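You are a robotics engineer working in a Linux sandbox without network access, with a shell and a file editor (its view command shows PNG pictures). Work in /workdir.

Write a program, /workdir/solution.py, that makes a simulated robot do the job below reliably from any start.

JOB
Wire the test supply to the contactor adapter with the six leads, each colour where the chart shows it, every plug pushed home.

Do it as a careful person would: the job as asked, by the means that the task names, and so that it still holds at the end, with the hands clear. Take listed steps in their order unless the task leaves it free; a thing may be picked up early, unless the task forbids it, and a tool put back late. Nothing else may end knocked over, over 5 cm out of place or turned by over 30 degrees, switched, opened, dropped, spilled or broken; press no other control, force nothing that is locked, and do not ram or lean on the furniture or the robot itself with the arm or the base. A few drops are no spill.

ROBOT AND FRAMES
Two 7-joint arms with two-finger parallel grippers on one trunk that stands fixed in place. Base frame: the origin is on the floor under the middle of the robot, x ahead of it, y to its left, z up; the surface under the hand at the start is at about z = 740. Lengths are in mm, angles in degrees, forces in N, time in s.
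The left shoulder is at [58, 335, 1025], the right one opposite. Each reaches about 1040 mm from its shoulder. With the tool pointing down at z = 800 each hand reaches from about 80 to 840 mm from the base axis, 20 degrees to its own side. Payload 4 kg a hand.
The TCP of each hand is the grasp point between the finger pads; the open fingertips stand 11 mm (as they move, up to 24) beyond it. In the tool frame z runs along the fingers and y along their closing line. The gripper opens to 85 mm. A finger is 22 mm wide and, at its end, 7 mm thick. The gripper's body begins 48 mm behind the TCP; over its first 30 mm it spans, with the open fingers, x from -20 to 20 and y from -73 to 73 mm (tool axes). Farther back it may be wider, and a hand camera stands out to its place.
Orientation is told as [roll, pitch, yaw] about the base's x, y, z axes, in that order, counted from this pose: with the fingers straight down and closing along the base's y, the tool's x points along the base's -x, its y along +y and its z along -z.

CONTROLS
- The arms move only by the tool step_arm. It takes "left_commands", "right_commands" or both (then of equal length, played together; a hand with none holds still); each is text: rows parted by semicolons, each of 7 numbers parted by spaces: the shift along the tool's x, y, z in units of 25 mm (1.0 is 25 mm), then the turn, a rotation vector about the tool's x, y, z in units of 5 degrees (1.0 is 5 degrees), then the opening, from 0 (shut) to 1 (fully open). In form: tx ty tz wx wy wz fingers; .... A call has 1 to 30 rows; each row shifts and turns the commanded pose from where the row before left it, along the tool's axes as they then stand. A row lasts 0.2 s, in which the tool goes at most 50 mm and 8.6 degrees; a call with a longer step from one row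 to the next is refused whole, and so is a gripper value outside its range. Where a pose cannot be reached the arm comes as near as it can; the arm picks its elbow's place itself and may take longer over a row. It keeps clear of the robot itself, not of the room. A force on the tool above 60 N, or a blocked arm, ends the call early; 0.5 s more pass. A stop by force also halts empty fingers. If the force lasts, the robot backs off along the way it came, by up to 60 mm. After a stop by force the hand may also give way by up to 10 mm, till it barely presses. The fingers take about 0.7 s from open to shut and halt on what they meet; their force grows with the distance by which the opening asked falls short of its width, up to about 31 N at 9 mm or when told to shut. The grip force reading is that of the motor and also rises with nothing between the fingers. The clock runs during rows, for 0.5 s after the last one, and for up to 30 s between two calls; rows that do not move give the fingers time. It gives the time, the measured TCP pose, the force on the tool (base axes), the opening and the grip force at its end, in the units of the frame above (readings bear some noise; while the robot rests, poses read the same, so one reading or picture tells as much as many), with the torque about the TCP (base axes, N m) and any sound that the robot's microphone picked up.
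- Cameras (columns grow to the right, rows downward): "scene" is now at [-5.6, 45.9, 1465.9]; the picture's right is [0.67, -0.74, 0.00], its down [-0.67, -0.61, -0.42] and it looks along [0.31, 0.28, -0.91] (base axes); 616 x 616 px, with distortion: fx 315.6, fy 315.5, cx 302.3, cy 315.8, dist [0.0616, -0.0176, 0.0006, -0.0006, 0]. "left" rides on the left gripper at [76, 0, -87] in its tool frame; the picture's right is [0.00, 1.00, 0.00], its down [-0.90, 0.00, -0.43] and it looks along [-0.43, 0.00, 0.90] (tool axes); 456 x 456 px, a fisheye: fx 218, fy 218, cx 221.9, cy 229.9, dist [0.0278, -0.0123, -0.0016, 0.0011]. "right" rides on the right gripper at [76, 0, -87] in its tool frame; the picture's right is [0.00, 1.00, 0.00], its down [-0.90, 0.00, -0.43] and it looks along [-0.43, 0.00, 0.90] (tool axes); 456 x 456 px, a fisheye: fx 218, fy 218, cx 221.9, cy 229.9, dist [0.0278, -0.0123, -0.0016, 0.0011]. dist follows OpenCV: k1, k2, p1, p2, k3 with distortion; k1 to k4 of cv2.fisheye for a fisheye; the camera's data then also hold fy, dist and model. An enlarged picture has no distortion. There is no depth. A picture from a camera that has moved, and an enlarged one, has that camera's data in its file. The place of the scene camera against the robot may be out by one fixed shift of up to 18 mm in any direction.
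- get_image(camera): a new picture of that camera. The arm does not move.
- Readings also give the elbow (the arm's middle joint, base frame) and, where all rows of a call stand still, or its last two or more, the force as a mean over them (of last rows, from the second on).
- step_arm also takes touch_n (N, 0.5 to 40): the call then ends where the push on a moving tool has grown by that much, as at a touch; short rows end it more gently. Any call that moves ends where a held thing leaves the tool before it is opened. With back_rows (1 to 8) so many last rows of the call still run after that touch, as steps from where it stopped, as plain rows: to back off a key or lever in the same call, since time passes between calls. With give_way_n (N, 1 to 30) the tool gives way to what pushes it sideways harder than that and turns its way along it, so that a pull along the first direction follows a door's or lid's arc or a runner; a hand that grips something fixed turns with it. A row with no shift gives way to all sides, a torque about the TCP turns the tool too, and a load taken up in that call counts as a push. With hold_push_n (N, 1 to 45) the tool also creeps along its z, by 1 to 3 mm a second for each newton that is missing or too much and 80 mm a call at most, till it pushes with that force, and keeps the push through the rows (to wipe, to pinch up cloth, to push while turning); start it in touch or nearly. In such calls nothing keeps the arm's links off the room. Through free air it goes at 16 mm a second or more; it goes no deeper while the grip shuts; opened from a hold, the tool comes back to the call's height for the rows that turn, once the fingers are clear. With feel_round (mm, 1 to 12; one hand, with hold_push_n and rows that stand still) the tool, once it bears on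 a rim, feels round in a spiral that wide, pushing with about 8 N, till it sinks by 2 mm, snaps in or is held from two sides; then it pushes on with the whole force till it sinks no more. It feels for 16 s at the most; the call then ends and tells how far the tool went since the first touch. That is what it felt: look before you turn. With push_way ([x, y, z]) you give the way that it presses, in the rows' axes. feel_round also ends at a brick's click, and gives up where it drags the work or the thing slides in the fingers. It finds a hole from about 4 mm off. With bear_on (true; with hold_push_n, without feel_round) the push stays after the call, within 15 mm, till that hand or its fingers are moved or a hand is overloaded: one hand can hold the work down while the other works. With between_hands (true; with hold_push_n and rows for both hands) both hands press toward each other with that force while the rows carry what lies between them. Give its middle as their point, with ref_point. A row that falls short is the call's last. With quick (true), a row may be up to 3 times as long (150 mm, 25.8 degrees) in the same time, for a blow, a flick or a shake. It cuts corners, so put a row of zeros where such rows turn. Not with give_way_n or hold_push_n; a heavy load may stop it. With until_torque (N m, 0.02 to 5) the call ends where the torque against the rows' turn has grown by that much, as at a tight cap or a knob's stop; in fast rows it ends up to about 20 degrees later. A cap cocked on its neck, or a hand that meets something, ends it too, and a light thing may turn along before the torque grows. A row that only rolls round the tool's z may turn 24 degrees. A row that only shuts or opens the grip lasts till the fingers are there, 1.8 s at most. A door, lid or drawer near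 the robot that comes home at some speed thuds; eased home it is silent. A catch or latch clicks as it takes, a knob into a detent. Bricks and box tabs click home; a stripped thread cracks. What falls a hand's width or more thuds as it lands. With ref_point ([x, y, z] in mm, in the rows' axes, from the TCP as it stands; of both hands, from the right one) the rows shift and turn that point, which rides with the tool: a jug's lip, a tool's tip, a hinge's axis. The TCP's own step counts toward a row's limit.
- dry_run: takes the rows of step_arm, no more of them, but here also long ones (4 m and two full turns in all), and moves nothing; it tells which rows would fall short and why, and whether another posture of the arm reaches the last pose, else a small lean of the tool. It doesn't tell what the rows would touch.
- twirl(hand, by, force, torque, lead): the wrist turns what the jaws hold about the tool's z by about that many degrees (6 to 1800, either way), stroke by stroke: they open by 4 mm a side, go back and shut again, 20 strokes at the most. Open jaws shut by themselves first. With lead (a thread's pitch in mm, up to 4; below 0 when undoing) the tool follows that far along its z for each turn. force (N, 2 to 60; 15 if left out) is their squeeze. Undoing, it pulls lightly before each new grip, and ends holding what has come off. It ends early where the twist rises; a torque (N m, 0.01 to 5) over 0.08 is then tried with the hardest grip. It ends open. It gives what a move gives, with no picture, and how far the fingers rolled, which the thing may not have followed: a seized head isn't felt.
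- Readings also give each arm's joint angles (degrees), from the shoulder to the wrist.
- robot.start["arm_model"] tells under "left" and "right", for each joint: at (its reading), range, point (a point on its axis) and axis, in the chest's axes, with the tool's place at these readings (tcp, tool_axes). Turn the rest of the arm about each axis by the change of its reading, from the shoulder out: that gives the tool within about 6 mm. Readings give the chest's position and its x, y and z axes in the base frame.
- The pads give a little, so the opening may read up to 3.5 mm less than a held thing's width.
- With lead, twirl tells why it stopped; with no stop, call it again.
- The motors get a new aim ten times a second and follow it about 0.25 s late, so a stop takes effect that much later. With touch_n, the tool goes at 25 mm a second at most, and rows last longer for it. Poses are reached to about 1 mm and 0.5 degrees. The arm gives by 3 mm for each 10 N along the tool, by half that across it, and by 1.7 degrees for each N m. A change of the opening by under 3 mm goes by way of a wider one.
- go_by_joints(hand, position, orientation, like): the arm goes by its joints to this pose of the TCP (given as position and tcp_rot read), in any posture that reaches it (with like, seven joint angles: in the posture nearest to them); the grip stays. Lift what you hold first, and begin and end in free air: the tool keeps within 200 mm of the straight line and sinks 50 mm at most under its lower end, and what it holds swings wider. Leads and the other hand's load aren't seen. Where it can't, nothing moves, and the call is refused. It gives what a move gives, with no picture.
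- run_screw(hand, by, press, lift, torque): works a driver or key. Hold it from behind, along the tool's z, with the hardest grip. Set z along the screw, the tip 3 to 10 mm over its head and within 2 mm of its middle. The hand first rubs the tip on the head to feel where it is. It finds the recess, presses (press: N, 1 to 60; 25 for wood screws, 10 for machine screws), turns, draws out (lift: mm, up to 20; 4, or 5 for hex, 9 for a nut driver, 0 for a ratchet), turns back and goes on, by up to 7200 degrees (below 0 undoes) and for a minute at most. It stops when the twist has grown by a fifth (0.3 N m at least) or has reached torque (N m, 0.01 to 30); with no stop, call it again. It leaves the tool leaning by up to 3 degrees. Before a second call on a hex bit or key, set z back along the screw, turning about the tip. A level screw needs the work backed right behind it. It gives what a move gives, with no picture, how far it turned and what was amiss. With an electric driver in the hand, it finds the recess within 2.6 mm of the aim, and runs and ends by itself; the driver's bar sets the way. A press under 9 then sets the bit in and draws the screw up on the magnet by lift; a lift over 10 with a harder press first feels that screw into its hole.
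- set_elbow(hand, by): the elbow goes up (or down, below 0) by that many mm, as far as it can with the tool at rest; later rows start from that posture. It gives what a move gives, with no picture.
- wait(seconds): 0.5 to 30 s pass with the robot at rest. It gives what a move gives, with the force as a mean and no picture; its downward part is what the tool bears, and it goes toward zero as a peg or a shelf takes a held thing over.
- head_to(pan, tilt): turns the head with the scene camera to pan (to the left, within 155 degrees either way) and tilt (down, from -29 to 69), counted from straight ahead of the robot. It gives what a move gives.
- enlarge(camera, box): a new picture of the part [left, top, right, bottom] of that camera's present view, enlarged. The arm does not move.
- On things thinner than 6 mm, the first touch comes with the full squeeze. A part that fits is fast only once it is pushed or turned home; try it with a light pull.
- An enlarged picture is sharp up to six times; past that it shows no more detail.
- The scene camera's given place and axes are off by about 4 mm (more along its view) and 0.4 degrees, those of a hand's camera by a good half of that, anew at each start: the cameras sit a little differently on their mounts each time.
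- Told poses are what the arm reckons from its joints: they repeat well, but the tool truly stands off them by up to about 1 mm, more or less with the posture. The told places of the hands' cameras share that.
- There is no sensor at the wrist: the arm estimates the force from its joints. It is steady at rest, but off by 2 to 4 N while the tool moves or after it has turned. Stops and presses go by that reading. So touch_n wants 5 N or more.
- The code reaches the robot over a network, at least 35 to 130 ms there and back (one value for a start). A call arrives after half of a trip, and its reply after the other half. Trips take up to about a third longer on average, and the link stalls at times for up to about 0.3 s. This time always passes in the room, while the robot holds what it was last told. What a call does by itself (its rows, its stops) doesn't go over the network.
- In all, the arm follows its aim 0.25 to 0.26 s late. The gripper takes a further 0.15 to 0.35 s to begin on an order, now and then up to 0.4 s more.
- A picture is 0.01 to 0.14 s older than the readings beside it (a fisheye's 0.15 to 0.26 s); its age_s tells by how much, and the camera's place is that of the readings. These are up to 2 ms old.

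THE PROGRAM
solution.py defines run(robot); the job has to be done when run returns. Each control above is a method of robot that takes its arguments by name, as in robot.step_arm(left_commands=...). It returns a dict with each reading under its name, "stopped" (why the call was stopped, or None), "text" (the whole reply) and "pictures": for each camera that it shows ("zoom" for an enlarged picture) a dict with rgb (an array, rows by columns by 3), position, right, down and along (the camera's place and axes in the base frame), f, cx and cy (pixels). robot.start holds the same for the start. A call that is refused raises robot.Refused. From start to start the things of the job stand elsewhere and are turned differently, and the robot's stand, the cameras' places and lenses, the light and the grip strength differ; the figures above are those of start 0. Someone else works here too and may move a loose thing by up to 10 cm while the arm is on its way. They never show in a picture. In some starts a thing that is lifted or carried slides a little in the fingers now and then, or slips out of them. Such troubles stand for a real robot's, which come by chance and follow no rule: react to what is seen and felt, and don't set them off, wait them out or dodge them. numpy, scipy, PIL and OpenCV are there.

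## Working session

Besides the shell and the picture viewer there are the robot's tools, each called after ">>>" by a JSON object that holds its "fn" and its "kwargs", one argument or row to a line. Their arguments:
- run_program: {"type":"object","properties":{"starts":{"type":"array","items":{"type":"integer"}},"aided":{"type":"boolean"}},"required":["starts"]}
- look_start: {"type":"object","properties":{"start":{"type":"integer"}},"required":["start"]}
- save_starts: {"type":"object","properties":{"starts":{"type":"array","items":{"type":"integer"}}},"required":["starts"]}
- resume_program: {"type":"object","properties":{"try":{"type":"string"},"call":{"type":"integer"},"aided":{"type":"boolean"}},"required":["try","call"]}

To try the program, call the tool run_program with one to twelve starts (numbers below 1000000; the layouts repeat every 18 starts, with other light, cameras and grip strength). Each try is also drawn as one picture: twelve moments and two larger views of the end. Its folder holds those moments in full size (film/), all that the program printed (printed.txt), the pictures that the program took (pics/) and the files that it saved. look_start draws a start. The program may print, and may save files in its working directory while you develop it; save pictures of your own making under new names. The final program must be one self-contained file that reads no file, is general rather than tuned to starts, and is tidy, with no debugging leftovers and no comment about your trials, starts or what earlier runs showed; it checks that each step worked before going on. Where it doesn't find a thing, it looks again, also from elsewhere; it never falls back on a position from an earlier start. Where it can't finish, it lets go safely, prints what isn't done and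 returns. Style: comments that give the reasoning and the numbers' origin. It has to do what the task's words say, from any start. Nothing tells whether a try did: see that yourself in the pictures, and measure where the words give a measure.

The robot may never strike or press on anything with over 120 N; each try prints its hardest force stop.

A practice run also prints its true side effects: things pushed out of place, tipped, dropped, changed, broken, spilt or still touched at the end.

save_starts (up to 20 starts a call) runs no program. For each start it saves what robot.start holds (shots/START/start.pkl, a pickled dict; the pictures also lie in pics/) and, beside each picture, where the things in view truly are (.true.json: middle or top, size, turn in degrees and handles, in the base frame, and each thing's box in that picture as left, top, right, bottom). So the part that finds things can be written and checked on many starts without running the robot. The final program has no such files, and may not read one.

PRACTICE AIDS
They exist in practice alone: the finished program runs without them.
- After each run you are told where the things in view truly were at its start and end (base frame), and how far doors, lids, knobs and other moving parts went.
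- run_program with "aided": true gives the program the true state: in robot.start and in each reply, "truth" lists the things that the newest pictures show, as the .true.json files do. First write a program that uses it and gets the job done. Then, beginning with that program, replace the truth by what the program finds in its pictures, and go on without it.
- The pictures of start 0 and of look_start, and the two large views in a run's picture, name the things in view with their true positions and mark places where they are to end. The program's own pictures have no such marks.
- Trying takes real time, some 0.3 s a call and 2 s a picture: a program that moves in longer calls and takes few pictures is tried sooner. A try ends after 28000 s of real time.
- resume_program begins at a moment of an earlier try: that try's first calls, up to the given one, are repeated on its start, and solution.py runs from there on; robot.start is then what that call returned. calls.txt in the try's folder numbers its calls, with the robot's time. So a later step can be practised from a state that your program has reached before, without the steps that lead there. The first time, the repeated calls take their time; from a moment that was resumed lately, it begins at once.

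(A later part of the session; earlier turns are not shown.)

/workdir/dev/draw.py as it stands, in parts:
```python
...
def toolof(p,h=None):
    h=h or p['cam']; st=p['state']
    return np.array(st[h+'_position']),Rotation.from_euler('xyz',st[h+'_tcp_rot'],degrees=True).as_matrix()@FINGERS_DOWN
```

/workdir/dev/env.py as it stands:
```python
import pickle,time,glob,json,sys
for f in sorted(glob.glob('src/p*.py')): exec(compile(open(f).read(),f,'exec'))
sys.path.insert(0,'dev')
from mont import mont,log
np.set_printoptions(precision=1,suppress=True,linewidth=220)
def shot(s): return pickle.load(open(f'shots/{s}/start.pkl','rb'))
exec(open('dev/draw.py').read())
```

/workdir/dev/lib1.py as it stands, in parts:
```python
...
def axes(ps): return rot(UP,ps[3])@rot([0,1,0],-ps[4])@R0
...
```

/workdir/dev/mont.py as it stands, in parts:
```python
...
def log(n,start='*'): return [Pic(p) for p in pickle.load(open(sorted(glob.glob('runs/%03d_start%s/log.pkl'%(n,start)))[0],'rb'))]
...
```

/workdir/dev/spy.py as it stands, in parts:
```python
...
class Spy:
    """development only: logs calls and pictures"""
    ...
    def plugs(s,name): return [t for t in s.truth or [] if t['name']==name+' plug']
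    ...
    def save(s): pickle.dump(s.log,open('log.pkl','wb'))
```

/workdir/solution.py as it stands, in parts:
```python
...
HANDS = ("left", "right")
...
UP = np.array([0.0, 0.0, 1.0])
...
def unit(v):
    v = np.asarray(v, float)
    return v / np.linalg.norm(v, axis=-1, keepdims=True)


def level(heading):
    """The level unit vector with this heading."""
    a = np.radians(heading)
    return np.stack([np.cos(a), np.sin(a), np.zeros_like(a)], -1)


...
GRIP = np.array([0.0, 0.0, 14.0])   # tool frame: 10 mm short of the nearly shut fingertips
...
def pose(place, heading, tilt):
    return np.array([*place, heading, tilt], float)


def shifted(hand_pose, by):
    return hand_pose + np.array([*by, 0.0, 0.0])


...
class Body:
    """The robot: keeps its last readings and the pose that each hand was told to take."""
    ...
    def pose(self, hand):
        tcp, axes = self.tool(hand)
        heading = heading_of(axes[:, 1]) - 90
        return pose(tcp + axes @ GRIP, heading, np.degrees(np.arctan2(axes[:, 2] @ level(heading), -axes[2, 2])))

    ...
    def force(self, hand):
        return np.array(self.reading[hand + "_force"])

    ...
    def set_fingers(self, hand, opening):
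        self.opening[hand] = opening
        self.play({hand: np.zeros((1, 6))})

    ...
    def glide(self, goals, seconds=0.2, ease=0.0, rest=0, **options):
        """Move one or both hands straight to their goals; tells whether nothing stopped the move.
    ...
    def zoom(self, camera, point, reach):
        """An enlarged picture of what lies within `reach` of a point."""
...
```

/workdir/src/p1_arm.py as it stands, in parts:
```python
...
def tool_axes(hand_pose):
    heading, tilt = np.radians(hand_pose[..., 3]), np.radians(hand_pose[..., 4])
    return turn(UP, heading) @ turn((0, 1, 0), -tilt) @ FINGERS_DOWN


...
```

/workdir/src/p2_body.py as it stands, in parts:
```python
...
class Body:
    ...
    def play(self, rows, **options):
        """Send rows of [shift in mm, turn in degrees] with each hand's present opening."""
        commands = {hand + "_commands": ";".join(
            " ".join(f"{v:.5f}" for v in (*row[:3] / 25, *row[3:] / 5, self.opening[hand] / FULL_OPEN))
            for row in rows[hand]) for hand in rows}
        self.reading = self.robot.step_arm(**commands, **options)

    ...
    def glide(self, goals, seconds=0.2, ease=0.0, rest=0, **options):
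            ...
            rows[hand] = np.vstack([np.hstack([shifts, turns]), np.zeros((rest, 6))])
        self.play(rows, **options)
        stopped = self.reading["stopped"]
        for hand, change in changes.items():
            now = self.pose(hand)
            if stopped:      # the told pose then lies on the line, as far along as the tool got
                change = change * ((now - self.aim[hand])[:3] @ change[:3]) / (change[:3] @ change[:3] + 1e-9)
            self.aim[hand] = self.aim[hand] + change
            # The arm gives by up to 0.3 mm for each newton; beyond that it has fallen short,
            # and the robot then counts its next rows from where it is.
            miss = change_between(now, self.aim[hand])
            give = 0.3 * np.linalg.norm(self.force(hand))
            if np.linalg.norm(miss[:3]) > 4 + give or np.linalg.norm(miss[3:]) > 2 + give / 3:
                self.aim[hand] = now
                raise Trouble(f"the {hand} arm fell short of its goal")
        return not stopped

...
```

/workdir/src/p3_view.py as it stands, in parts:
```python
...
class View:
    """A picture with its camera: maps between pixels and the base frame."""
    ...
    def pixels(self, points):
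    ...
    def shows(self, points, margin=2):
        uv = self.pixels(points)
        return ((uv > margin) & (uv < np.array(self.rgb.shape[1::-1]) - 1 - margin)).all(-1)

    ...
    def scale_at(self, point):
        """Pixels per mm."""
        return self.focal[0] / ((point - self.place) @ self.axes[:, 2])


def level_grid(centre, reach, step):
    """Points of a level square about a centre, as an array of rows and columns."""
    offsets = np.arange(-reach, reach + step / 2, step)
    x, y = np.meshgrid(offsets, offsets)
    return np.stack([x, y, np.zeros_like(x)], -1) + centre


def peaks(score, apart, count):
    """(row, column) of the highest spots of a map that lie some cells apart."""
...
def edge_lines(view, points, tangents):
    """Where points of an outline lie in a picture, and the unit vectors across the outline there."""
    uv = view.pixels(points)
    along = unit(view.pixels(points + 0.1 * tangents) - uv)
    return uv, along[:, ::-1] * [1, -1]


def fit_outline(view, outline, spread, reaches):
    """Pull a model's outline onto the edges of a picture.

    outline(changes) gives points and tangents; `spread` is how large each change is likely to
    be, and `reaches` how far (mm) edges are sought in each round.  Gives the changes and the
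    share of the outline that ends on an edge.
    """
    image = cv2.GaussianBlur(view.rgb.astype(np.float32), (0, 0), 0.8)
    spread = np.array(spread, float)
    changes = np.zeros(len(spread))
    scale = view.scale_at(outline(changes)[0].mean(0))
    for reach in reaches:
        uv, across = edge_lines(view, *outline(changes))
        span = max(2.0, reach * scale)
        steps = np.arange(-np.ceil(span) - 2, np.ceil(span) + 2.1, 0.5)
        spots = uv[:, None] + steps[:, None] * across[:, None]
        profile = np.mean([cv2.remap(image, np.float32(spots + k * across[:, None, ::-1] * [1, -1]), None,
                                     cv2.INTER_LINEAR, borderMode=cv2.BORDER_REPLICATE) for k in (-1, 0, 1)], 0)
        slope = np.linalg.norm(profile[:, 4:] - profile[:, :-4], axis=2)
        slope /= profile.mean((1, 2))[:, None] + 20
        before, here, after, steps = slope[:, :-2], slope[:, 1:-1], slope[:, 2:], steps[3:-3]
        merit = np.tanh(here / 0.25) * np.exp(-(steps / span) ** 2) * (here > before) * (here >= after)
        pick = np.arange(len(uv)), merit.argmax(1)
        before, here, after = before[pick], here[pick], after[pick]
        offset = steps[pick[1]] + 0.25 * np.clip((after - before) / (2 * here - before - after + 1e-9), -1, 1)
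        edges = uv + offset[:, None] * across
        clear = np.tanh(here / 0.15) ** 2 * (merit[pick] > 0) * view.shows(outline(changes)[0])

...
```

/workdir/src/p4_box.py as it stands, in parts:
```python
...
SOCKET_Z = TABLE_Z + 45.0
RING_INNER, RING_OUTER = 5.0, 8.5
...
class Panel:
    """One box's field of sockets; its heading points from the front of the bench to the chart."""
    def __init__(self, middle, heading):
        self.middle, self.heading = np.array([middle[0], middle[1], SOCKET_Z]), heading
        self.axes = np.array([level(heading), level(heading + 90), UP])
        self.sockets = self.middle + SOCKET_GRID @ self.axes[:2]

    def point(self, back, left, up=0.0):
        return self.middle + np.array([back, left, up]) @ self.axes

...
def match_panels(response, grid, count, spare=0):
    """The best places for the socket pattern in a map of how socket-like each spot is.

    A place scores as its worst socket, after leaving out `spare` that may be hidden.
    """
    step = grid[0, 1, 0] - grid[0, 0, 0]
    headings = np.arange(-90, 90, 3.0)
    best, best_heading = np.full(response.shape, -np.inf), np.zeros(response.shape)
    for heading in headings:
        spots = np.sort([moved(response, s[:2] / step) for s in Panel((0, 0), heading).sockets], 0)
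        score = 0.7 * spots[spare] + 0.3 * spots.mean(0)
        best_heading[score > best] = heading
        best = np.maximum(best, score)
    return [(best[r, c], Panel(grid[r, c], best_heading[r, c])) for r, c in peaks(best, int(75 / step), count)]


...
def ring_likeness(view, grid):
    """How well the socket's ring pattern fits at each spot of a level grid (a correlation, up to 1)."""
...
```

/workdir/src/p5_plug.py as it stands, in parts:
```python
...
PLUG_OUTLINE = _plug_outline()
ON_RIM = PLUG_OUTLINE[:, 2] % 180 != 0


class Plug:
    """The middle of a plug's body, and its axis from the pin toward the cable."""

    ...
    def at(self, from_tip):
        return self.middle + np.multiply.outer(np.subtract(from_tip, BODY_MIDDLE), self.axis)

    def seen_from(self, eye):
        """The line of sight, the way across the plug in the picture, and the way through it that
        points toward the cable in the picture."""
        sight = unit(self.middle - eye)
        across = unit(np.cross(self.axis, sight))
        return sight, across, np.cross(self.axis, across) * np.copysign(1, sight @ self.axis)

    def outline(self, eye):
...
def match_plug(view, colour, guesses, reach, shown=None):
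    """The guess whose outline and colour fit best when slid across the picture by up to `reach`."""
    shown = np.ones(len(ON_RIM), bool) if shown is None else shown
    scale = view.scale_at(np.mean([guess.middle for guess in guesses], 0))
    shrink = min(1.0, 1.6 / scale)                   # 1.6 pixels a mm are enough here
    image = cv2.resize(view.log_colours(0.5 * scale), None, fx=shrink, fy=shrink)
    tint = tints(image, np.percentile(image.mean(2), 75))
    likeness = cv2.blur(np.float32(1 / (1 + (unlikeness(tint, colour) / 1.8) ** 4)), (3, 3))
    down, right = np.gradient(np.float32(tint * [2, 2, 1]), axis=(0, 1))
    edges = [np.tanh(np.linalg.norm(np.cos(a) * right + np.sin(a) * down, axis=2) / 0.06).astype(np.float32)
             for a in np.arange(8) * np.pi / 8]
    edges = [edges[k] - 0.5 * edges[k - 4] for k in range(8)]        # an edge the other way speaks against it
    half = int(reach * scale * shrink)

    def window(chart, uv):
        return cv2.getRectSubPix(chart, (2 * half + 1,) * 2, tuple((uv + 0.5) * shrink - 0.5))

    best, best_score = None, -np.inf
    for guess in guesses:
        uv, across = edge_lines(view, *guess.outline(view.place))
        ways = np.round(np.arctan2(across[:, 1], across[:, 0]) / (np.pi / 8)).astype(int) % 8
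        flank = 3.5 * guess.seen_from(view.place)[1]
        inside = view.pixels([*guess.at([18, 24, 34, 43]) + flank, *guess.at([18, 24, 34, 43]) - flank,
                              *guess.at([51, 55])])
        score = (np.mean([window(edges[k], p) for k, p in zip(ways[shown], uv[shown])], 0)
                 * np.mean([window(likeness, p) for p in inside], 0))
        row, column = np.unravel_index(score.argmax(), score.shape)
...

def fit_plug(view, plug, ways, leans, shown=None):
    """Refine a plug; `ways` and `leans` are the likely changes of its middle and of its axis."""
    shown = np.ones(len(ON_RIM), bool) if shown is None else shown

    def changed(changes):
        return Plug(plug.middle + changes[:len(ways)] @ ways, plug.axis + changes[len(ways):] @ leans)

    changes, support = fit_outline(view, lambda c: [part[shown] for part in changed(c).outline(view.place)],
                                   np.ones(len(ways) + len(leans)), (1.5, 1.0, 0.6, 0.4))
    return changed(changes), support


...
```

View /workdir/tmp/a.png

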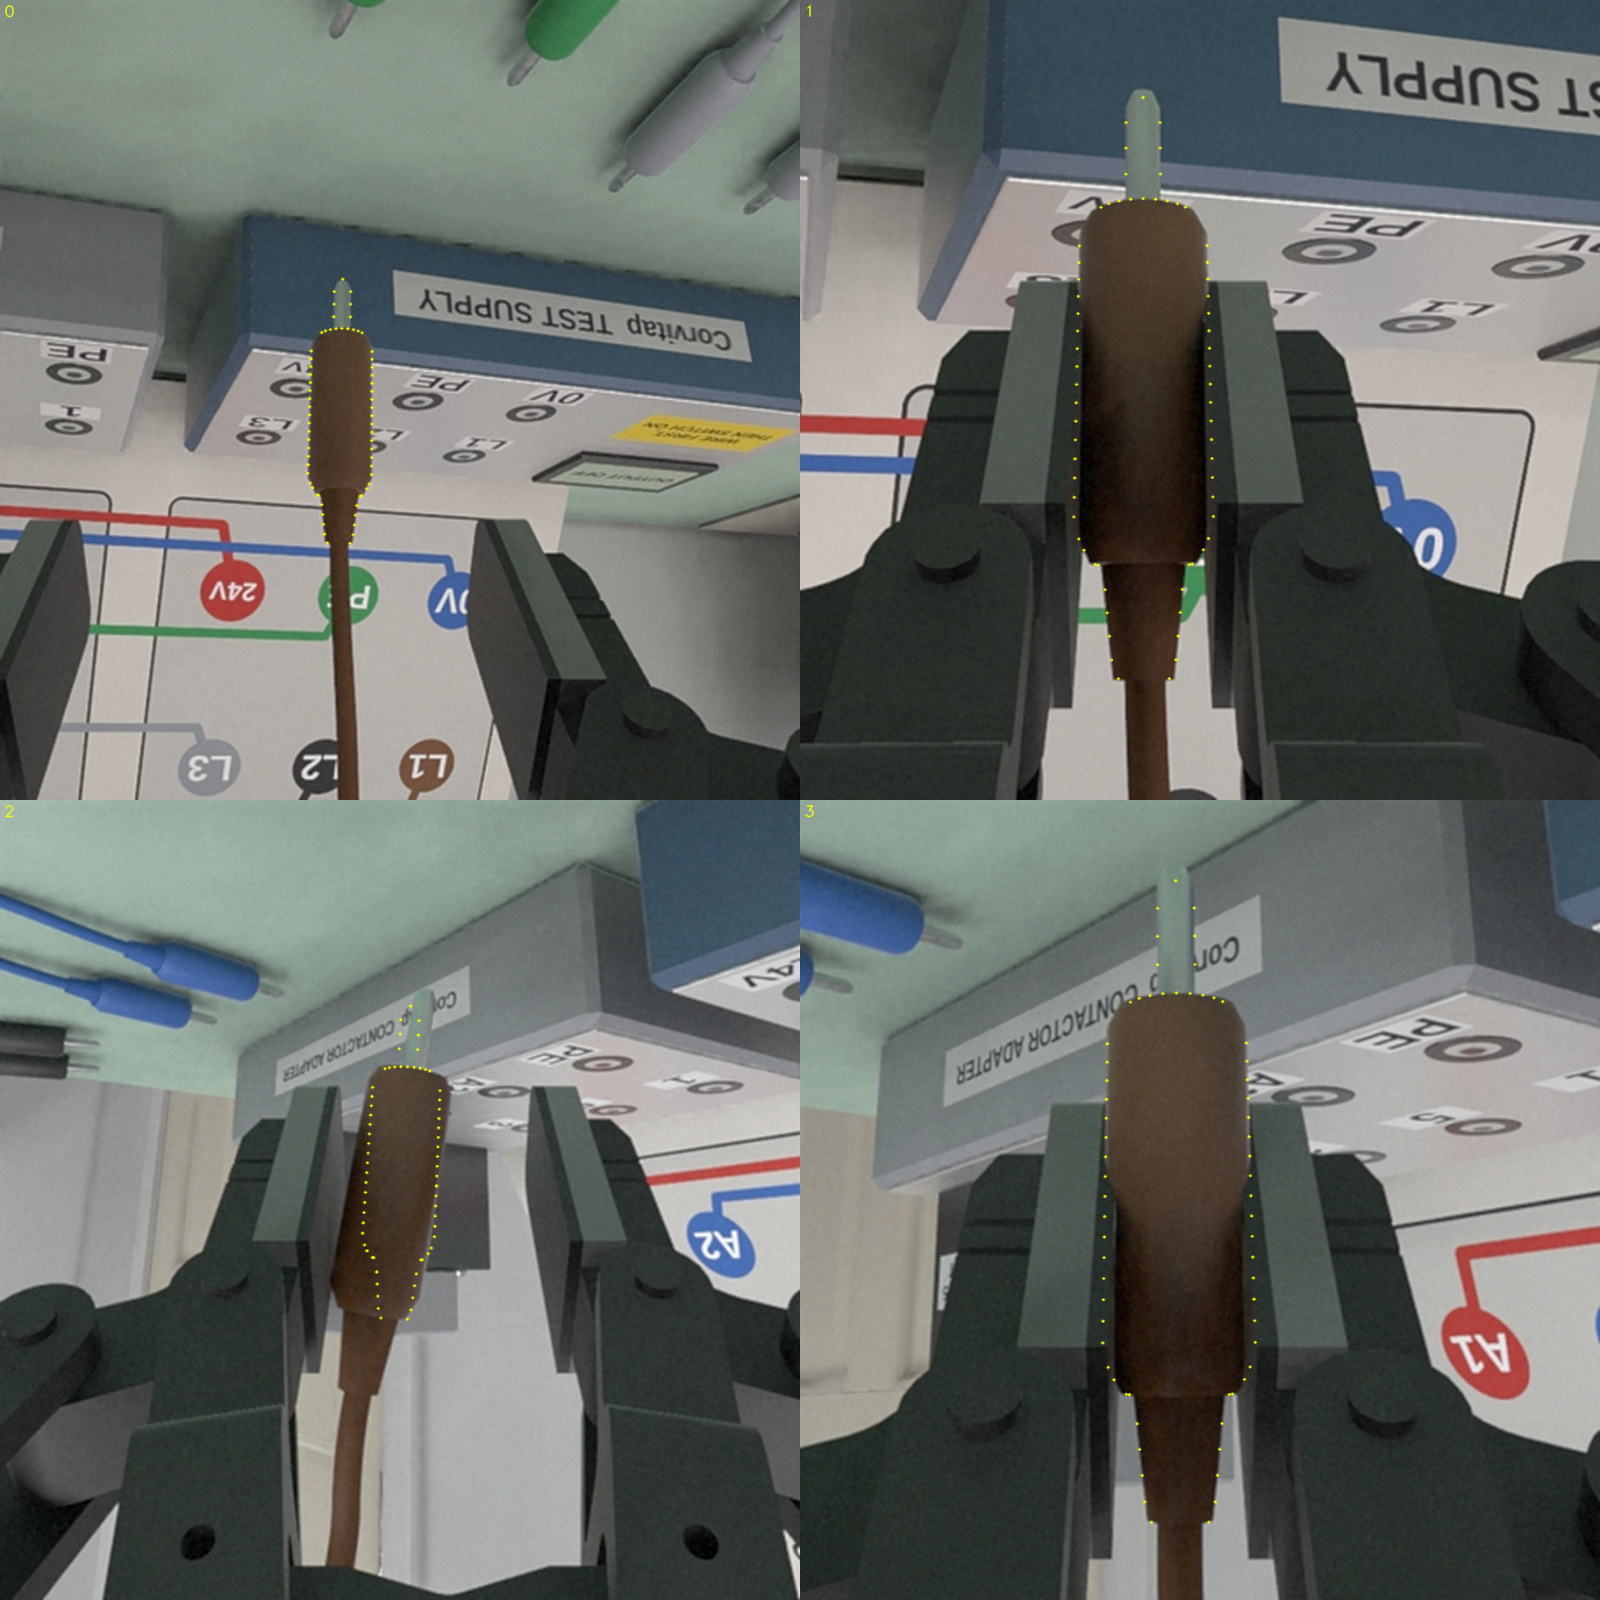

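```bash
cd /workdir && python3 - <<'EOF'
import re
s=open('src/p5_plug.py').read()
old=s[s.index("    best, best_score = None, -np.inf\n"):s.index("def fit_plug")]
new='''    found = []
    for guess in guesses:
        uv, across = edge_lines(view, *guess.outline(view.place))
        ways = np.round(np.arctan2(across[:, 1], across[:, 0]) / (np.pi / 8)).astype(int) % 8
        flank = np.array([1, -1])[:, None, None] * guess.seen_from(view.place)[1]
        inside, outside = (view.pixels(guess.at(spots[:, 0]) + spots[:, 1:] * flank).reshape(-1, 2)
                           for spots in (PLUG_INSIDE, PLUG_OUTSIDE))
        score = (np.mean([window(edges[k], p) for k, p in zip(ways[shown], uv[shown])], 0).clip(0)
                 * np.mean([window(likeness, p) for p in inside], 0)
                 * (1 - 0.6 * np.mean([window(likeness, p) for p in outside], 0)))
        row, column = np.unravel_index(score.argmax(), score.shape)
        slide = view.axes[:, :2] @ [column - half, row - half] / (shrink * view.scale_at(guess.middle))
        found.append((score[row, column], Plug(guess.middle + slide, guess.axis)))
    return sorted(found, key=lambda f: -f[0])


'''
s=s.replace(old,new)
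s=s.replace('''ON_RIM = PLUG_OUTLINE[:, 2] % 180 != 0
''','''ON_RIM = PLUG_OUTLINE[:, 2] % 180 != 0
# (distance from the tip, distance from the axis) of spots that show the plug's colour, and that do not
PLUG_INSIDE = np.array([(17, 3.5), (23, 4), (33, 3), (44, 3.5), (51, 1.5), (56, 0.5)])
PLUG_OUTSIDE = np.array([(9, 4), (19, 8.5), (31, 8.5), (43, 8.5), (52, 5.5), (58, 4.5)])
''')
s=s.replace('"""The guess whose outline and colour fit best when slid across the picture by up to `reach`."""','"""Slide each guess across the picture by up to `reach` to where its outline and colour fit\n    best; gives (score, plug), the best first."""')
old=s[s.index("def fit_plug"):]
new='''def fit_plug(view, matches, ways, leans, shown=None):
    """Refine matches and give the best with its merit, 1 for a flawless one.

    `ways` and `leans` are the likely changes of a plug's middle and of its axis.
    """
    shown = np.ones(len(ON_RIM), bool) if shown is None else shown
    fits = []
    for score, plug in matches:
        def changed(changes):
            return Plug(plug.middle + changes[:len(ways)] @ ways, plug.axis + changes[len(ways):] @ leans)

        changes, support = fit_outline(view, lambda c: [part[shown] for part in changed(c).outline(view.place)],
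                                       np.ones(len(ways) + len(leans)), (1.5, 1.0, 0.6, 0.4))
        fits.append((changed(changes), support * np.sqrt(score)))
    return max(fits, key=lambda fit: fit[1])


def find_hanging_plug(view, colour, expected, reach):
    """A plug that hangs pin down within `reach` of a point."""
    sight, across, through = Plug(expected, UP).seen_from(view.place)
    far = np.linalg.norm(expected - view.place)
    guesses = [Plug(expected + deeper * sight, UP + lean * across)
               for deeper in np.arange(-reach, reach + 1, 0.05 * far) for lean in np.arange(-0.3, 0.31, 0.06)]
    matches = match_plug(view, colour, guesses, reach)[:4]
    sight = unit(matches[0][1].middle - view.place)
    return fit_plug(view, matches, np.array([2 * across, 2 * UP, 8 * sight]), 0.05 * np.array([across, through]))


def find_held_plug(view, colour, expected):
    """The plug between a hand's pads, which keep its axis square to their closing line."""
    sight, across, through = expected.seen_from(view.place)
    # The plug dents the pads, so its flanks do not show where they touch.
    shown = ON_RIM | (np.abs(PLUG_OUTLINE[:, 0] - 35) > 10)
    guesses = [Plug(expected.middle + deeper * sight, expected.axis) for deeper in np.arange(-9, 10, 3.0)]
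    return fit_plug(view, match_plug(view, colour, guesses, 14, shown)[:3],
                    np.array([2 * across, 2 * expected.axis, 4 * sight]),
                    np.array([0.005 * across, 0.1 * through]), shown)


'''
s=s.replace(old,new)
open('src/p5_plug.py','w').write(s)

s=open('src/p3_view.py').read()
s=s.replace("def fit_outline(view, outline, spread, reaches):","def fit_outline(view, outline, spread, reaches, dark_left=False):")
s=s.replace('''    be, and `reaches` how far (mm) edges are sought in each round.  Gives the changes and the
    share of the outline that ends on an edge.''','''    be, and `reaches` how far (mm) edges are sought in each round; with dark_left only those count
    that are darker left of the tangent.  Gives the changes and the share of the outline on edges.''')
s=s.replace('''        slope = np.linalg.norm(profile[:, 4:] - profile[:, :-4], axis=2)
''','''        slope = profile[:, 4:] - profile[:, :-4]
        slope = np.linalg.norm(np.minimum(slope, 0) if dark_left else slope, axis=2)
''')
open('src/p3_view.py','w').write(s)

s=open('src/p4_box.py').read()
s=s.replace("self.middle, self.heading = np.array([middle[0], middle[1], SOCKET_Z]), heading","self.middle, self.heading = np.array(middle, float), heading")
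s=s.replace("Panel((0, 0), heading)","Panel(np.zeros(3), heading)")
s+='''def fit_panel(view, panel, reach):
    """A panel as a hand's camera sees it, from the rings that show within `reach` of where they
    should; gives it with the number of rings' worth of outline that was found.

    Its height is left free, so that the error in the camera's place goes wholly into the result
    and cancels against that in a plug seen by the same camera.
    """
    seen = view.shows(panel.sockets, 10)
    if not seen.any():
        return panel, 0.0
    shifts = level_grid(np.zeros(3), reach + 12, 1.0)
    score = sum(cv2.GaussianBlur(ring_likeness(view, shifts + socket).clip(0) ** 2, (0, 0), 1.0)
                for socket in panel.sockets[seen])
    start = panel.middle + shifts[12:-12, 12:-12][tuple(peaks(score[12:-12, 12:-12], 1, 1)[0])]
    ways = np.array([*panel.axes[:2], unit(panel.sockets[seen].mean(0) - view.place)])
    spokes = level(np.arange(0, 360, 12.0))

    def changed(changes):
        return Panel(start + changes[:3] @ ways, panel.heading + changes[3])

    def rings(changes):
        points = changed(changes).sockets[seen, None] + np.vstack([RING_OUTER * spokes, RING_INNER * spokes])
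        return points.reshape(-1, 3), np.tile(np.cross(UP, np.vstack([spokes, -spokes])), (seen.sum(), 1))

    changes, support = fit_outline(view, rings, (2, 2, 4, 1), (1.6, 1.2, 0.7, 0.4), dark_left=True)
    return changed(changes), support * seen.sum()


'''
open('src/p4_box.py','w').write(s)
EOF
cat > dev/e10.py <<'EOF'
def run(robot):
    s=Spy(robot,False)
    np.set_printoptions(precision=1,suppress=True)
    try:
        b=Body(s); b.opening={'left':0,'right':0}
        P={'left':Panel([525,68.5,785],0),'right':Panel([531,-84.5,785],0)}
        S={h:P[h].sockets[0] for h in HANDS}; HD={'left':-15,'right':5}; mid=(S['left']+S['right'])/2
        def tr(h):
            t=min(s.plugs('brown'),key=lambda t:np.linalg.norm(t['centre']-b.pose(h)[:3])); return t['centre'],t['tilt'],t['foot_top_z'][0]
        b.glide({'left':pose(S['left']+[-70,30,110],-30,20),'right':pose(S['right']+[-100,-40,150],15,15)},2,1)
        b.glide({h:pose(S[h]+[-40,0,110],HD[h],15) for h in HANDS},1,1)
        b.zoom('scene',mid+[0,0,60],170)
        b.glide({h:pose(S[h]+[0,0,70],HD[h],45) for h in HANDS},1.4,1,1)
        b.zoom('scene',mid+[0,0,60],170)
        for h in('right','left'):
            v=b.zoom(h,P[h].middle,75); P[h],n=fit_panel(v,P[h],15); print(h,P[h].sockets[0],round(P[h].heading,1),round(n,1))
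            for gap in (20,4,4):
                ex=Plug(b.pose(h)[:3]-6*UP,UP)
                v=b.zoom(h,ex.at(20),45); pl,m=find_held_plug(v,'brown',ex); Q,n=fit_panel(v,P[h],3)
                print('  tip',pl.at(0),np.degrees(pl.axis[:2]),round(m,2),'sock',Q.sockets[0],round(n,1),tr(h))
                if n>.5: P[h]=Q
                b.glide({h:shifted(b.aim[h],P[h].sockets[0]+gap*UP-pl.at(0))},.4,0,1)
            f0=b.force(h)
            for k in range(16):
                b.glide({h:shifted(b.aim[h],-2*UP)})
                print('  ',k,b.aim[h][2].round(1),b.pose(h)[[0,1,2,4]],b.force(h)-f0,tr(h),[l for l in b.reading['text'].split('\n') if 'ound' in l or 'lick' in l])
                if np.linalg.norm(b.force(h)-f0)>32: break
            b.zoom(h,P[h].sockets[0]+15*UP,40)
            if h=='right':
                b.set_fingers(h,22); b.glide({h:shifted(b.aim[h],[-40,0,40])},.8); b.zoom(h,P[h].sockets[0]+15*UP,40); print(s.plugs('brown'))
                b.glide({h:shifted(b.aim[h],[-60,-120,80])},.8)
        b.zoom('scene',mid+[0,0,60],170)
    finally: s.save()
EOF
cat > dev/mk.sh <<'EOF'
#!/bin/bash
# dev build: parts + spy + experiment
cd /workdir; cat src/p*.py dev/spy.py "$@" > solution.py; python3 -m py_compile solution.py
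EOF
chmod +x dev/mk.sh; dev/mk.sh dev/e10.py; python3 - <<'EOF'
exec(open('dev/env.py').read())
np.set_printoptions(precision=2)
L=log(9); ims=[]
for i in (0,1,3,4):
    p=L[i]; v=View(p)
    T=[t for t in p['truth'] if t['name']=='brown plug']
    t=min(T,key=lambda t:np.linalg.norm(np.array(t['centre'])-v.place)); c=np.array(t['centre'])
    tcp,ax=toolof(p); t0=time.time()
    if 'hang' in p['tag']: pl,sc=find_hanging_plug(v,'brown',c+[8,-10,6],30)
    else: pl,sc=find_held_plug(v,'brown',Plug(tcp+ax@GRIP-8*UP,UP))
    print(i,round(time.time()-t0,2),(pl.at(29)-c)@ax,np.degrees(pl.axis[:2]),t['tilt'],round(sc,2))
    Q,n=fit_panel(v,Panel([525,68.5,785],0) if i<2 else Panel([531,-84.5,785],0),20); print('   ',Q.middle,Q.heading,n)
EOF
```

```text
0 0.12 [ 0.08 -0.89  6.13] [ 3.14 -0.91] 2 0.76
    [528.84  68.62 780.9 ] -0.09065520157046263 5.106983542442322
1 0.03 [ 0.83 -0.85  4.32] [-4.48 -1.06] 0 0.55
    [528.48  68.61 781.21] -0.06027611707692289 3.5555591583251953
3 0.15 [-1.81  1.65 -1.69] [-7.29 -5.71] 10 0.57
    [534.28 -83.57 787.44] 0.09261895508480057 4.003210544586182
4 0.03 [-1.74  1.54 -2.11] [-2.07  2.86] 4 0.61
    [533.02 -82.3  788.19] -0.025163296040065508 3.3588311076164246
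```

>>> {"fn": "resume_program", "kwargs": {
  "try": "009_start14",
  "call": 31,
  "aided": true
}}

```text
start 14: the program crashed; ended at 63 s after 30 calls; force stops 0; side effects: brown test lead a is still touched; brown test lead b is still touched; picture: runs/013_start14/film.png
truly, at the start (base frame, mm): red lead middle [275.0, 273.0, 743.0]; red plug middle [381.0, 245.0, 746.0], turned -117.0 degrees; red plug middle [361.0, 205.0, 746.0], turned -117.0 degrees; grey lead middle [291.0, 116.0, 743.0]; grey plug middle [398.0, 140.0, 746.0], turned -89.0 degrees; grey plug middle [399.0, 96.0, 746.0], turned -89.0 degrees; green lead middle [261.0, 36.0, 743.0]; green plug middle [370.0, 51.0, 746.0], turned -93.0 degrees; green plug middle [367.0, 7.0, 746.0], turned -93.0 degrees; brown lead middle [314.0, -72.0, 743.0]; brown plug middle [422.0, -52.0, 746.0], turned -91.0 degrees; brown plug middle [421.0, -96.0, 746.0], turned -91.0 degrees; blue lead middle [317.0, -137.0, 743.0]; blue plug middle [427.0, -135.0, 746.0], turned -100.0 degrees; blue plug middle [419.0, -178.0, 746.0], turned -100.0 degrees; black lead middle [291.0, -297.0, 743.0]
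truly, at the end (base frame, mm): red lead middle [275.0, 273.0, 743.0]; red plug middle [381.0, 245.0, 746.0], turned -117.0 degrees; red plug middle [361.0, 205.0, 746.0], turned -117.0 degrees; grey lead middle [291.0, 116.0, 743.0]; grey plug middle [398.0, 140.0, 746.0], turned -89.0 degrees; grey plug middle [399.0, 96.0, 746.0], turned -89.0 degrees; green lead middle [261.0, 36.0, 743.0]; green plug middle [370.0, 51.0, 746.0], turned -93.0 degrees; green plug middle [367.0, 7.0, 746.0], turned -93.0 degrees; brown lead middle [588.0, 38.0, 909.0]; brown plug middle [541.0, 113.0, 849.0], turned -60.0 degrees; brown plug middle [557.0, -42.0, 800.0], turned -149.0 degrees; blue lead middle [317.0, -137.0, 743.0]; blue plug middle [427.0, -135.0, 746.0], turned -100.0 degrees; blue plug middle [419.0, -178.0, 746.0], turned -100.0 degrees; black lead middle [291.0, -297.0, 743.0]
right [559.7 -42.8 781.2] -0.1 6.0
  tip [554.6 -43.3 818.3] [-0.4 -0. ] 0.54 sock [559.7 -42.8 781.2] 0.0 ([552.0, -43.0, 851.0], 0, 822.0)
  tip [560.  -42.9 801.1] [-0.4 -0.1] 0.56 sock [559.8 -42.7 781.2] 2.0 ([557.0, -42.0, 834.0], 0, 805.0)
  tip [561.3 -42.4 784.7] [-5.1 -0.4] 0.59 sock [559.8 -42.5 781.4] 1.8 ([556.0, -42.0, 818.0], 0, 789.0)
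   0 820.6 [559.4 -42.1 820.4  44.8] [0.4 0.4 0.5] ([556.0, -42.0, 817.0], 0, 788.0) []
   1 818.6 [559.4 -42.  818.2  44.8] [0.3 0.3 0.4] ([556.0, -42.0, 815.0], 0, 786.0) []
   2 816.6 [559.1 -42.1 817.   44.8] [-0.3 -0.3  0.5] ([556.0, -42.0, 813.0], 0, 784.0) []
   3 814.6 [560.6 -42.3 815.1  45. ] [ 2.5 -0.7  2.2] ([557.0, -42.0, 811.0], 0, 782.0) []
   4 812.6 [560.3 -42.2 813.9  45.1] [ 2.8 -0.6  3.4] ([557.0, -42.0, 810.0], 0, 781.0) []
   5 810.6 [560.5 -42.2 811.7  45.1] [ 2.6 -0.8  3. ] ([557.0, -42.0, 808.0], 0, 779.0) []
   6 808.6 [560.4 -42.4 810.   45.2] [ 2.7 -1.5  3.8] ([557.0, -42.0, 806.0], 0, 777.0) []
   7 806.6 [560.4 -42.4 809.5  45.2] [ 2.1 -1.8  5.5] ([557.0, -42.0, 806.0], 0, 777.0) []
   8 804.6 [560.5 -42.2 808.5  45.3] [ 1.5 -2.4  8.2] ([557.0, -42.0, 805.0], 0, 776.0) []
   9 802.6 [560.4 -42.1 808.   45.4] [ 1.2 -3.1 10.2] ([557.0, -42.0, 804.0], 0, 775.0) []
   10 800.6 [560.2 -42.3 805.5  45.3] [ 2.3 -2.7  8.6] ([557.0, -42.0, 802.0], 0, 773.0) []
   11 798.6 [560.5 -42.3 803.8  45.3] [ 1.9 -3.   9.3] ([557.0, -42.0, 800.0], 0, 771.0) []
   12 796.6 [560.4 -42.3 803.8  45.4] [ 0.8 -3.6 13.1] ([557.0, -42.0, 800.0], 0, 771.0) []
   13 794.6 [560.4 -42.3 803.7  45.5] [-0.2 -4.4 16.5] ([557.0, -42.0, 800.0], 1, 771.0) []
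Traceback (most recent call last):
  File "solution.py", line 869, in run
    b.glide({h:shifted(b.aim[h],-2*UP)})
    ~~~~~~~^^^^^^^^^^^^^^^^^^^^^^^^^^^^^
  File "solution.py", line 349, in glide
    raise Trouble(f"the {hand} arm fell short of its goal")
<run_path>.Trouble: the right arm fell short of its goal
```

```bash
cd /workdir && grep '!!' runs/013_start14/trace.txt | cut -c1-260 | head -5; tail -3 runs/013_start14/trace.txt; python3 dev/mont.py 13 "" 3 560
```

```text
#27 [69|60.5] step_ run<<module> | r [550.6,-43.1,813.6] [-45,5] F[4.8,-1.1,10.5] w13.7 q[16,53,-42,118,119,60,42] !! heard: snap
#28 [71|61.2] step_ run<<module> | r [550.5,-43.1,813.6] [-45,5] F[3.7,-1.7,14.3] w13.7 q[16,53,-42,118,119,60,42]
#29 [73|62.0] step_ run<<module> | r [550.5,-43.1,813.5] [-46,5] F[2.7,-2.5,17.7] w13.7 q[16,53,-42,118,119,60,42]
#30 [75|62.7] step_ run<<module> | r [550.4,-43.1,813.5] [-46,5] F[1.9,-3.2,20.9] w13.7 q[16,53,-42,118,119,61,42]
```

View /workdir/tmp/a.png

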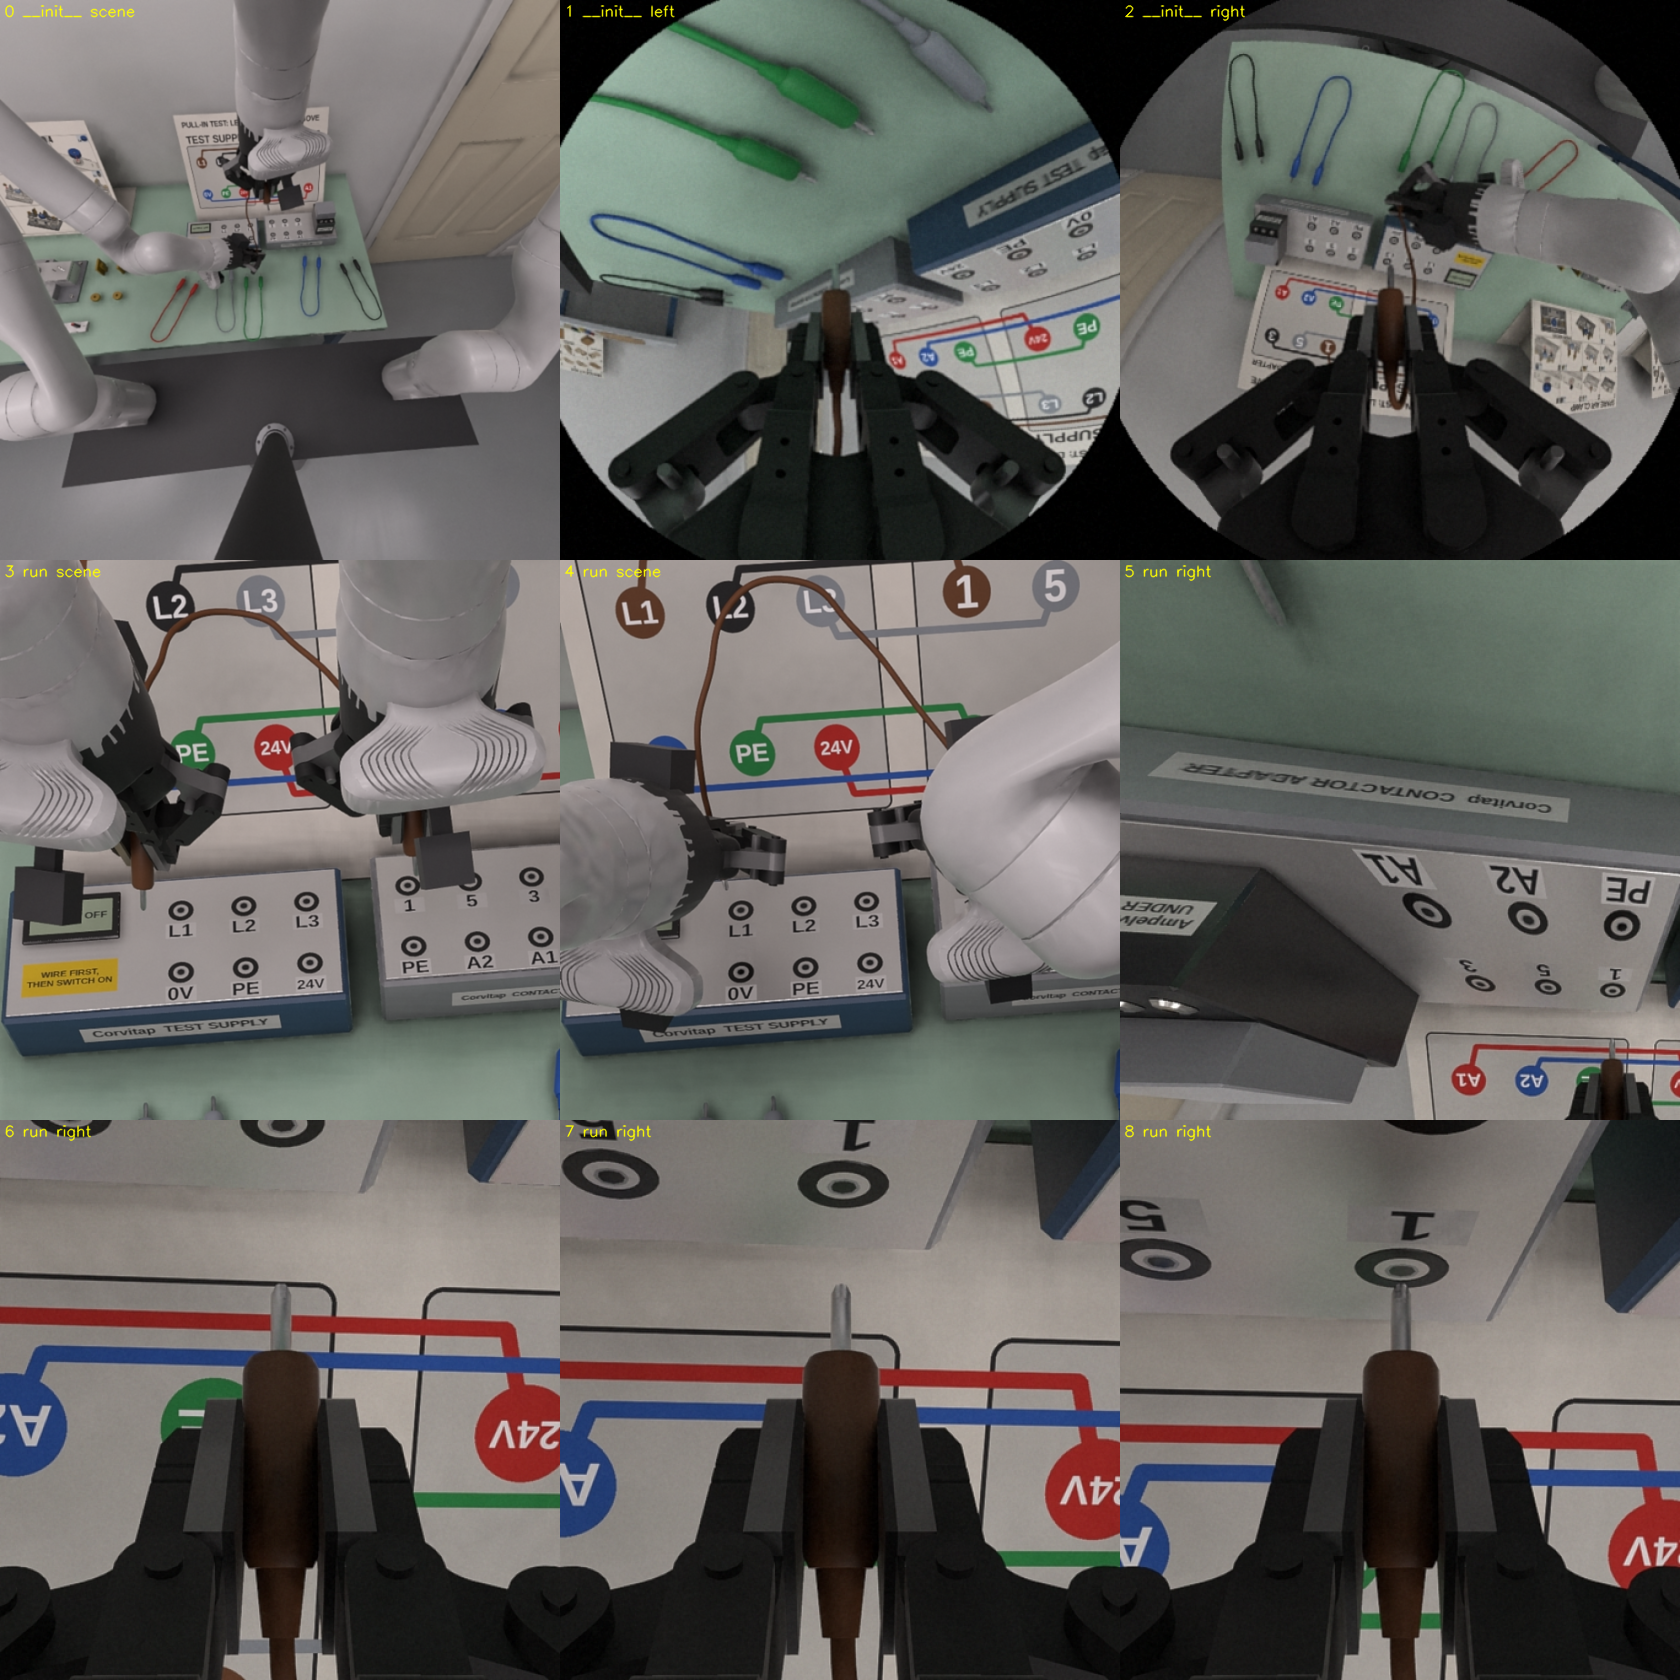

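```bash
cd /workdir && grep -rh "as far as" runs/01[01]*/printed.txt runs/01[01]*/trace.txt 2>/dev/null | head -3 | cut -c1-500; sed -n '1,3p;$p' runs/013_start14/calls.txt
python3 - <<'EOF'
s=open('src/p2_body.py').read()
s=s.replace('''            # The arm gives by up to 0.3 mm for each newton; beyond that it has fallen short,
''','''            # The leaning hand gives by up to 0.7 mm for each newton; beyond that it has fallen short,
''').replace("give = 0.3 * np","give = 0.7 * np")
open('src/p2_body.py','w').write(s)
EOF
cat > dev/e11.py <<'EOF'
def run(robot):
    s=Spy(robot,False)
    np.set_printoptions(precision=1,suppress=True)
    try:
        b=Body(s); b.opening={'left':0,'right':0}
        P={'left':Panel([525,68.5,785],0),'right':Panel([531,-84.5,785],0)}
        S={h:P[h].sockets[0] for h in HANDS}; mid=(S['left']+S['right'])/2
        def tr(h):
            t=min(s.plugs('brown'),key=lambda t:np.linalg.norm(t['centre']-b.pose(h)[:3])); return t['centre'],t['tilt'],t['foot_top_z'][0]
        def say(k,h): print('  ',k,b.reading['time'],b.aim[h][2].round(1),b.pose(h)[[0,1,2,4]],b.force(h)-f0,tr(h),[l[:150] for l in b.reading['text'].split('\n') if 'heard' in l or 'felt' in l],(b.reading['stopped'] or '')[:20])
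        h='right'; b.aim[h]=pose([559.2,-42.2,798.6],5,45); f0=0
        b.glide({h:shifted(b.aim[h],[1,0,5])}); say('unload',h); print([k for k in b.reading])
        b.set_fingers(h,22); b.glide({h:shifted(b.aim[h],[-40,0,40])},.8); b.zoom(h,P[h].sockets[0]+15*UP,40)
        b.glide({h:shifted(b.aim[h],[-60,-120,80])},.8)
        h='left'
        v=b.zoom(h,P[h].middle,75); P[h],n=fit_panel(v,P[h],15); print(h,P[h].sockets[0],round(P[h].heading,1),round(n,1))
        for gap in (4,4):
            ex=Plug(b.pose(h)[:3]-6*UP,UP)
            v=b.zoom(h,ex.at(20),45); pl,m=find_held_plug(v,'brown',ex); Q,n=fit_panel(v,P[h],3)
            print('  tip',pl.at(0),np.degrees(pl.axis[:2]),round(m,2),'sock',Q.sockets[0],round(n,1),tr(h))
            if n>.5: P[h]=Q
            b.glide({h:shifted(b.aim[h],P[h].sockets[0]+gap*UP-pl.at(0))},.4,0,1)
        top=b.aim[h].copy()
        for off in ([0,0],[0,1.5],[0,-2],[2,0],[-3,0]):
            b.glide({h:shifted(top,[*off,0])}); f0=b.force(h)
            b.glide({h:shifted(top,[*off,-12])},.6); say(off,h)
            if off==[0,0]:
                b.glide({h:shifted(top,[0,0,-27])},.8); say('push',h)
                b.zoom('scene',mid+[0,0,60],170)
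                for k in range(5): b.glide({h:shifted(top,[0,0,-15+4*k])}); say('pull',h)
            if off!=[-3,0]: b.glide({h:shifted(top,[*off,0])})
        b.play({h:np.zeros((3,6))},hold_push_n=14,feel_round=5,push_way=(-UP@tool_axes(b.aim[h])).tolist()); say('feel',h); print(b.reading['text'][-400:])
    finally: s.save()
EOF
dev/mk.sh dev/e11.py
```

```text
1 0.1 s get_image
2 5.0 s step_arm
3 7.0 s step_arm
61 62.7 s step_arm
```

```bash
cd /workdir && sed -n '56,61p' runs/013_start14/calls.txt
```

```text
56 59.0 s step_arm
57 59.7 s step_arm
58 60.5 s step_arm
59 61.2 s step_arm
60 62.0 s step_arm
61 62.7 s step_arm
```

>>> {"fn": "resume_program", "kwargs": {
  "try": "013_start14",
  "call": 58,
  "aided": true
}}

```text
start 14: the program crashed; ended at 74 s after 20 calls; force stops 0; side effects: brown test lead a is still touched; picture: runs/014_start14/film.png
truly, at the start (base frame, mm): red lead middle [275.0, 273.0, 743.0]; red plug middle [381.0, 245.0, 746.0], turned -117.0 degrees; red plug middle [361.0, 205.0, 746.0], turned -117.0 degrees; grey lead middle [291.0, 116.0, 743.0]; grey plug middle [398.0, 140.0, 746.0], turned -89.0 degrees; grey plug middle [399.0, 96.0, 746.0], turned -89.0 degrees; green lead middle [261.0, 36.0, 743.0]; green plug middle [370.0, 51.0, 746.0], turned -93.0 degrees; green plug middle [367.0, 7.0, 746.0], turned -93.0 degrees; brown lead middle [314.0, -72.0, 743.0]; brown plug middle [422.0, -52.0, 746.0], turned -91.0 degrees; brown plug middle [421.0, -96.0, 746.0], turned -91.0 degrees; blue lead middle [317.0, -137.0, 743.0]; blue plug middle [427.0, -135.0, 746.0], turned -100.0 degrees; blue plug middle [419.0, -178.0, 746.0], turned -100.0 degrees; black lead middle [291.0, -297.0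, 743.0]
truly, at the end (base frame, mm): red lead middle [275.0, 273.0, 743.0]; red plug middle [381.0, 245.0, 746.0], turned -117.0 degrees; red plug middle [361.0, 205.0, 746.0], turned -117.0 degrees; grey lead middle [291.0, 116.0, 743.0]; grey plug middle [398.0, 140.0, 746.0], turned -89.0 degrees; grey plug middle [399.0, 96.0, 746.0], turned -89.0 degrees; green lead middle [261.0, 36.0, 743.0]; green plug middle [370.0, 51.0, 746.0], turned -93.0 degrees; green plug middle [367.0, 7.0, 746.0], turned -93.0 degrees; brown lead middle [601.0, 39.0, 891.0]; brown plug middle [556.0, 108.0, 816.0], turned -60.0 degrees; brown plug middle [557.0, -42.0, 800.0], turned -149.0 degrees; blue lead middle [317.0, -137.0, 743.0]; blue plug middle [427.0, -135.0, 746.0], turned -100.0 degrees; blue plug middle [419.0, -178.0, 746.0], turned -100.0 degrees; black lead middle [291.0, -297.0, 743.0]
   unload 61.4 803.6 [560.4 -42.4 803.6  44.9] [4.5 0.8 3.2] ([557.0, -42.0, 800.0], 0, 771.0) [] 
['stopped', 'text', 'time', 'left_position', 'left_tcp_rot', 'left_force', 'left_torque', 'left_gripper_width', 'left_finger_force', 'left_joint angles', 'left_elbow', 'right_position', 'right_tcp_rot', 'right_force', 'right_torque', 'right_gripper_width', 'right_finger_force', 'right_joint angles', 'right_elbow', "right joints allow a turn about the tool's z of", 'chest position', 'chest axes', 'head pan, tilt', 'truth', 'pictures']
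left [550.7 111.6 786.9] -0.1 6.0
  tip [543.  113.4 822.8] [-2.3  0.7] 0.54 sock [550.8 111.3 787. ] 1.7 ([541.0, 113.0, 850.0], 7, 820.0)
  tip [546.6 112.8 791.4] [ 4.7 -1.1] 0.59 sock [550.6 112.  787.2] 2.0 ([549.0, 111.0, 818.0], 7, 788.0)
   [0, 0] 70.3 811.1 [562.4 107.6 813.5  45.2] [-0.2  1.8  5.6] ([553.0, 110.0, 808.0], 7, 779.0) [] 
   push 71.7 796.1 [561.8 107.3 806.9  45.6] [-6.2  2.9 20.9] ([553.0, 110.0, 802.0], 6, 772.0) [] 
   pull 72.5 808.1 [562.  107.5 806.7  45.2] [-0.8  0.6 -2.4] ([553.0, 110.0, 802.0], 7, 772.0) [] 
   pull 73.2 812.1 [562.1 107.4 806.7  45.1] [ -0.4   0.1 -12.9] ([553.0, 110.0, 802.0], 7, 772.0) [] 
Traceback (most recent call last):
  File "solution.py", line 874, in run
    for k in range(5): b.glide({h:shifted(top,[0,0,-15+4*k])}); say('pull',h)
                       ~~~~~~~^^^^^^^^^^^^^^^^^^^^^^^^^^^^^^^^
  File "solution.py", line 349, in glide
    raise Trouble(f"the {hand} arm fell short of its goal")
<run_path>.Trouble: the left arm fell short of its goal
```

```bash
cd /workdir && tail -8 runs/014_start14/trace.txt | cut -c1-300; python3 dev/mont.py 14 "[3,4,5,6,7]" 3 560
```

```text
#13 [19|68.5] step_ run<<module> | l [552.3,110.6,832.9] [-45,-15] F[-0.3,1.1,-1.0] w12.5 q[171,-51,128,131,-44,-55,-130]
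#14 [20|69.2] step_ run<<module> | l [552.3,110.5,833.0] [-45,-15] F[-0.5,1.1,-0.9] w12.5 q[171,-51,128,131,-44,-55,-130]
#15 [22|70.3] step_ run<<module> | l [552.8,110.2,823.4] [-45,-15] F[-0.7,2.9,4.7] w12.5 q[171,-54,129,132,-42,-57,-130]
#16 [26|71.7] step_ run<<module> | l [552.1,109.9,816.7] [-46,-15] F[-6.7,4.0,20.0] w12.5 q[172,-55,129,132,-41,-59,-131]
#17 [27|71.7] enlar run<<module> pic7
#18 [29|72.5] step_ run<<module> | l [552.4,110.0,816.6] [-45,-15] F[-1.3,1.7,-3.3] w12.5 q[171,-56,128,132,-42,-59,-130]
#19 [30|73.2] step_ run<<module> | l [552.5,110.0,816.6] [-45,-15] F[-0.9,1.2,-13.8] w12.5 q[171,-56,128,132,-42,-59,-130]
#20 [31|73.9] step_ run<<module> | l [555.8,108.2,831.6] [-46,-15] F[0.8,0.1,0.8] w12.5 q[170,-53,126,131,-44,-58,-128]
```

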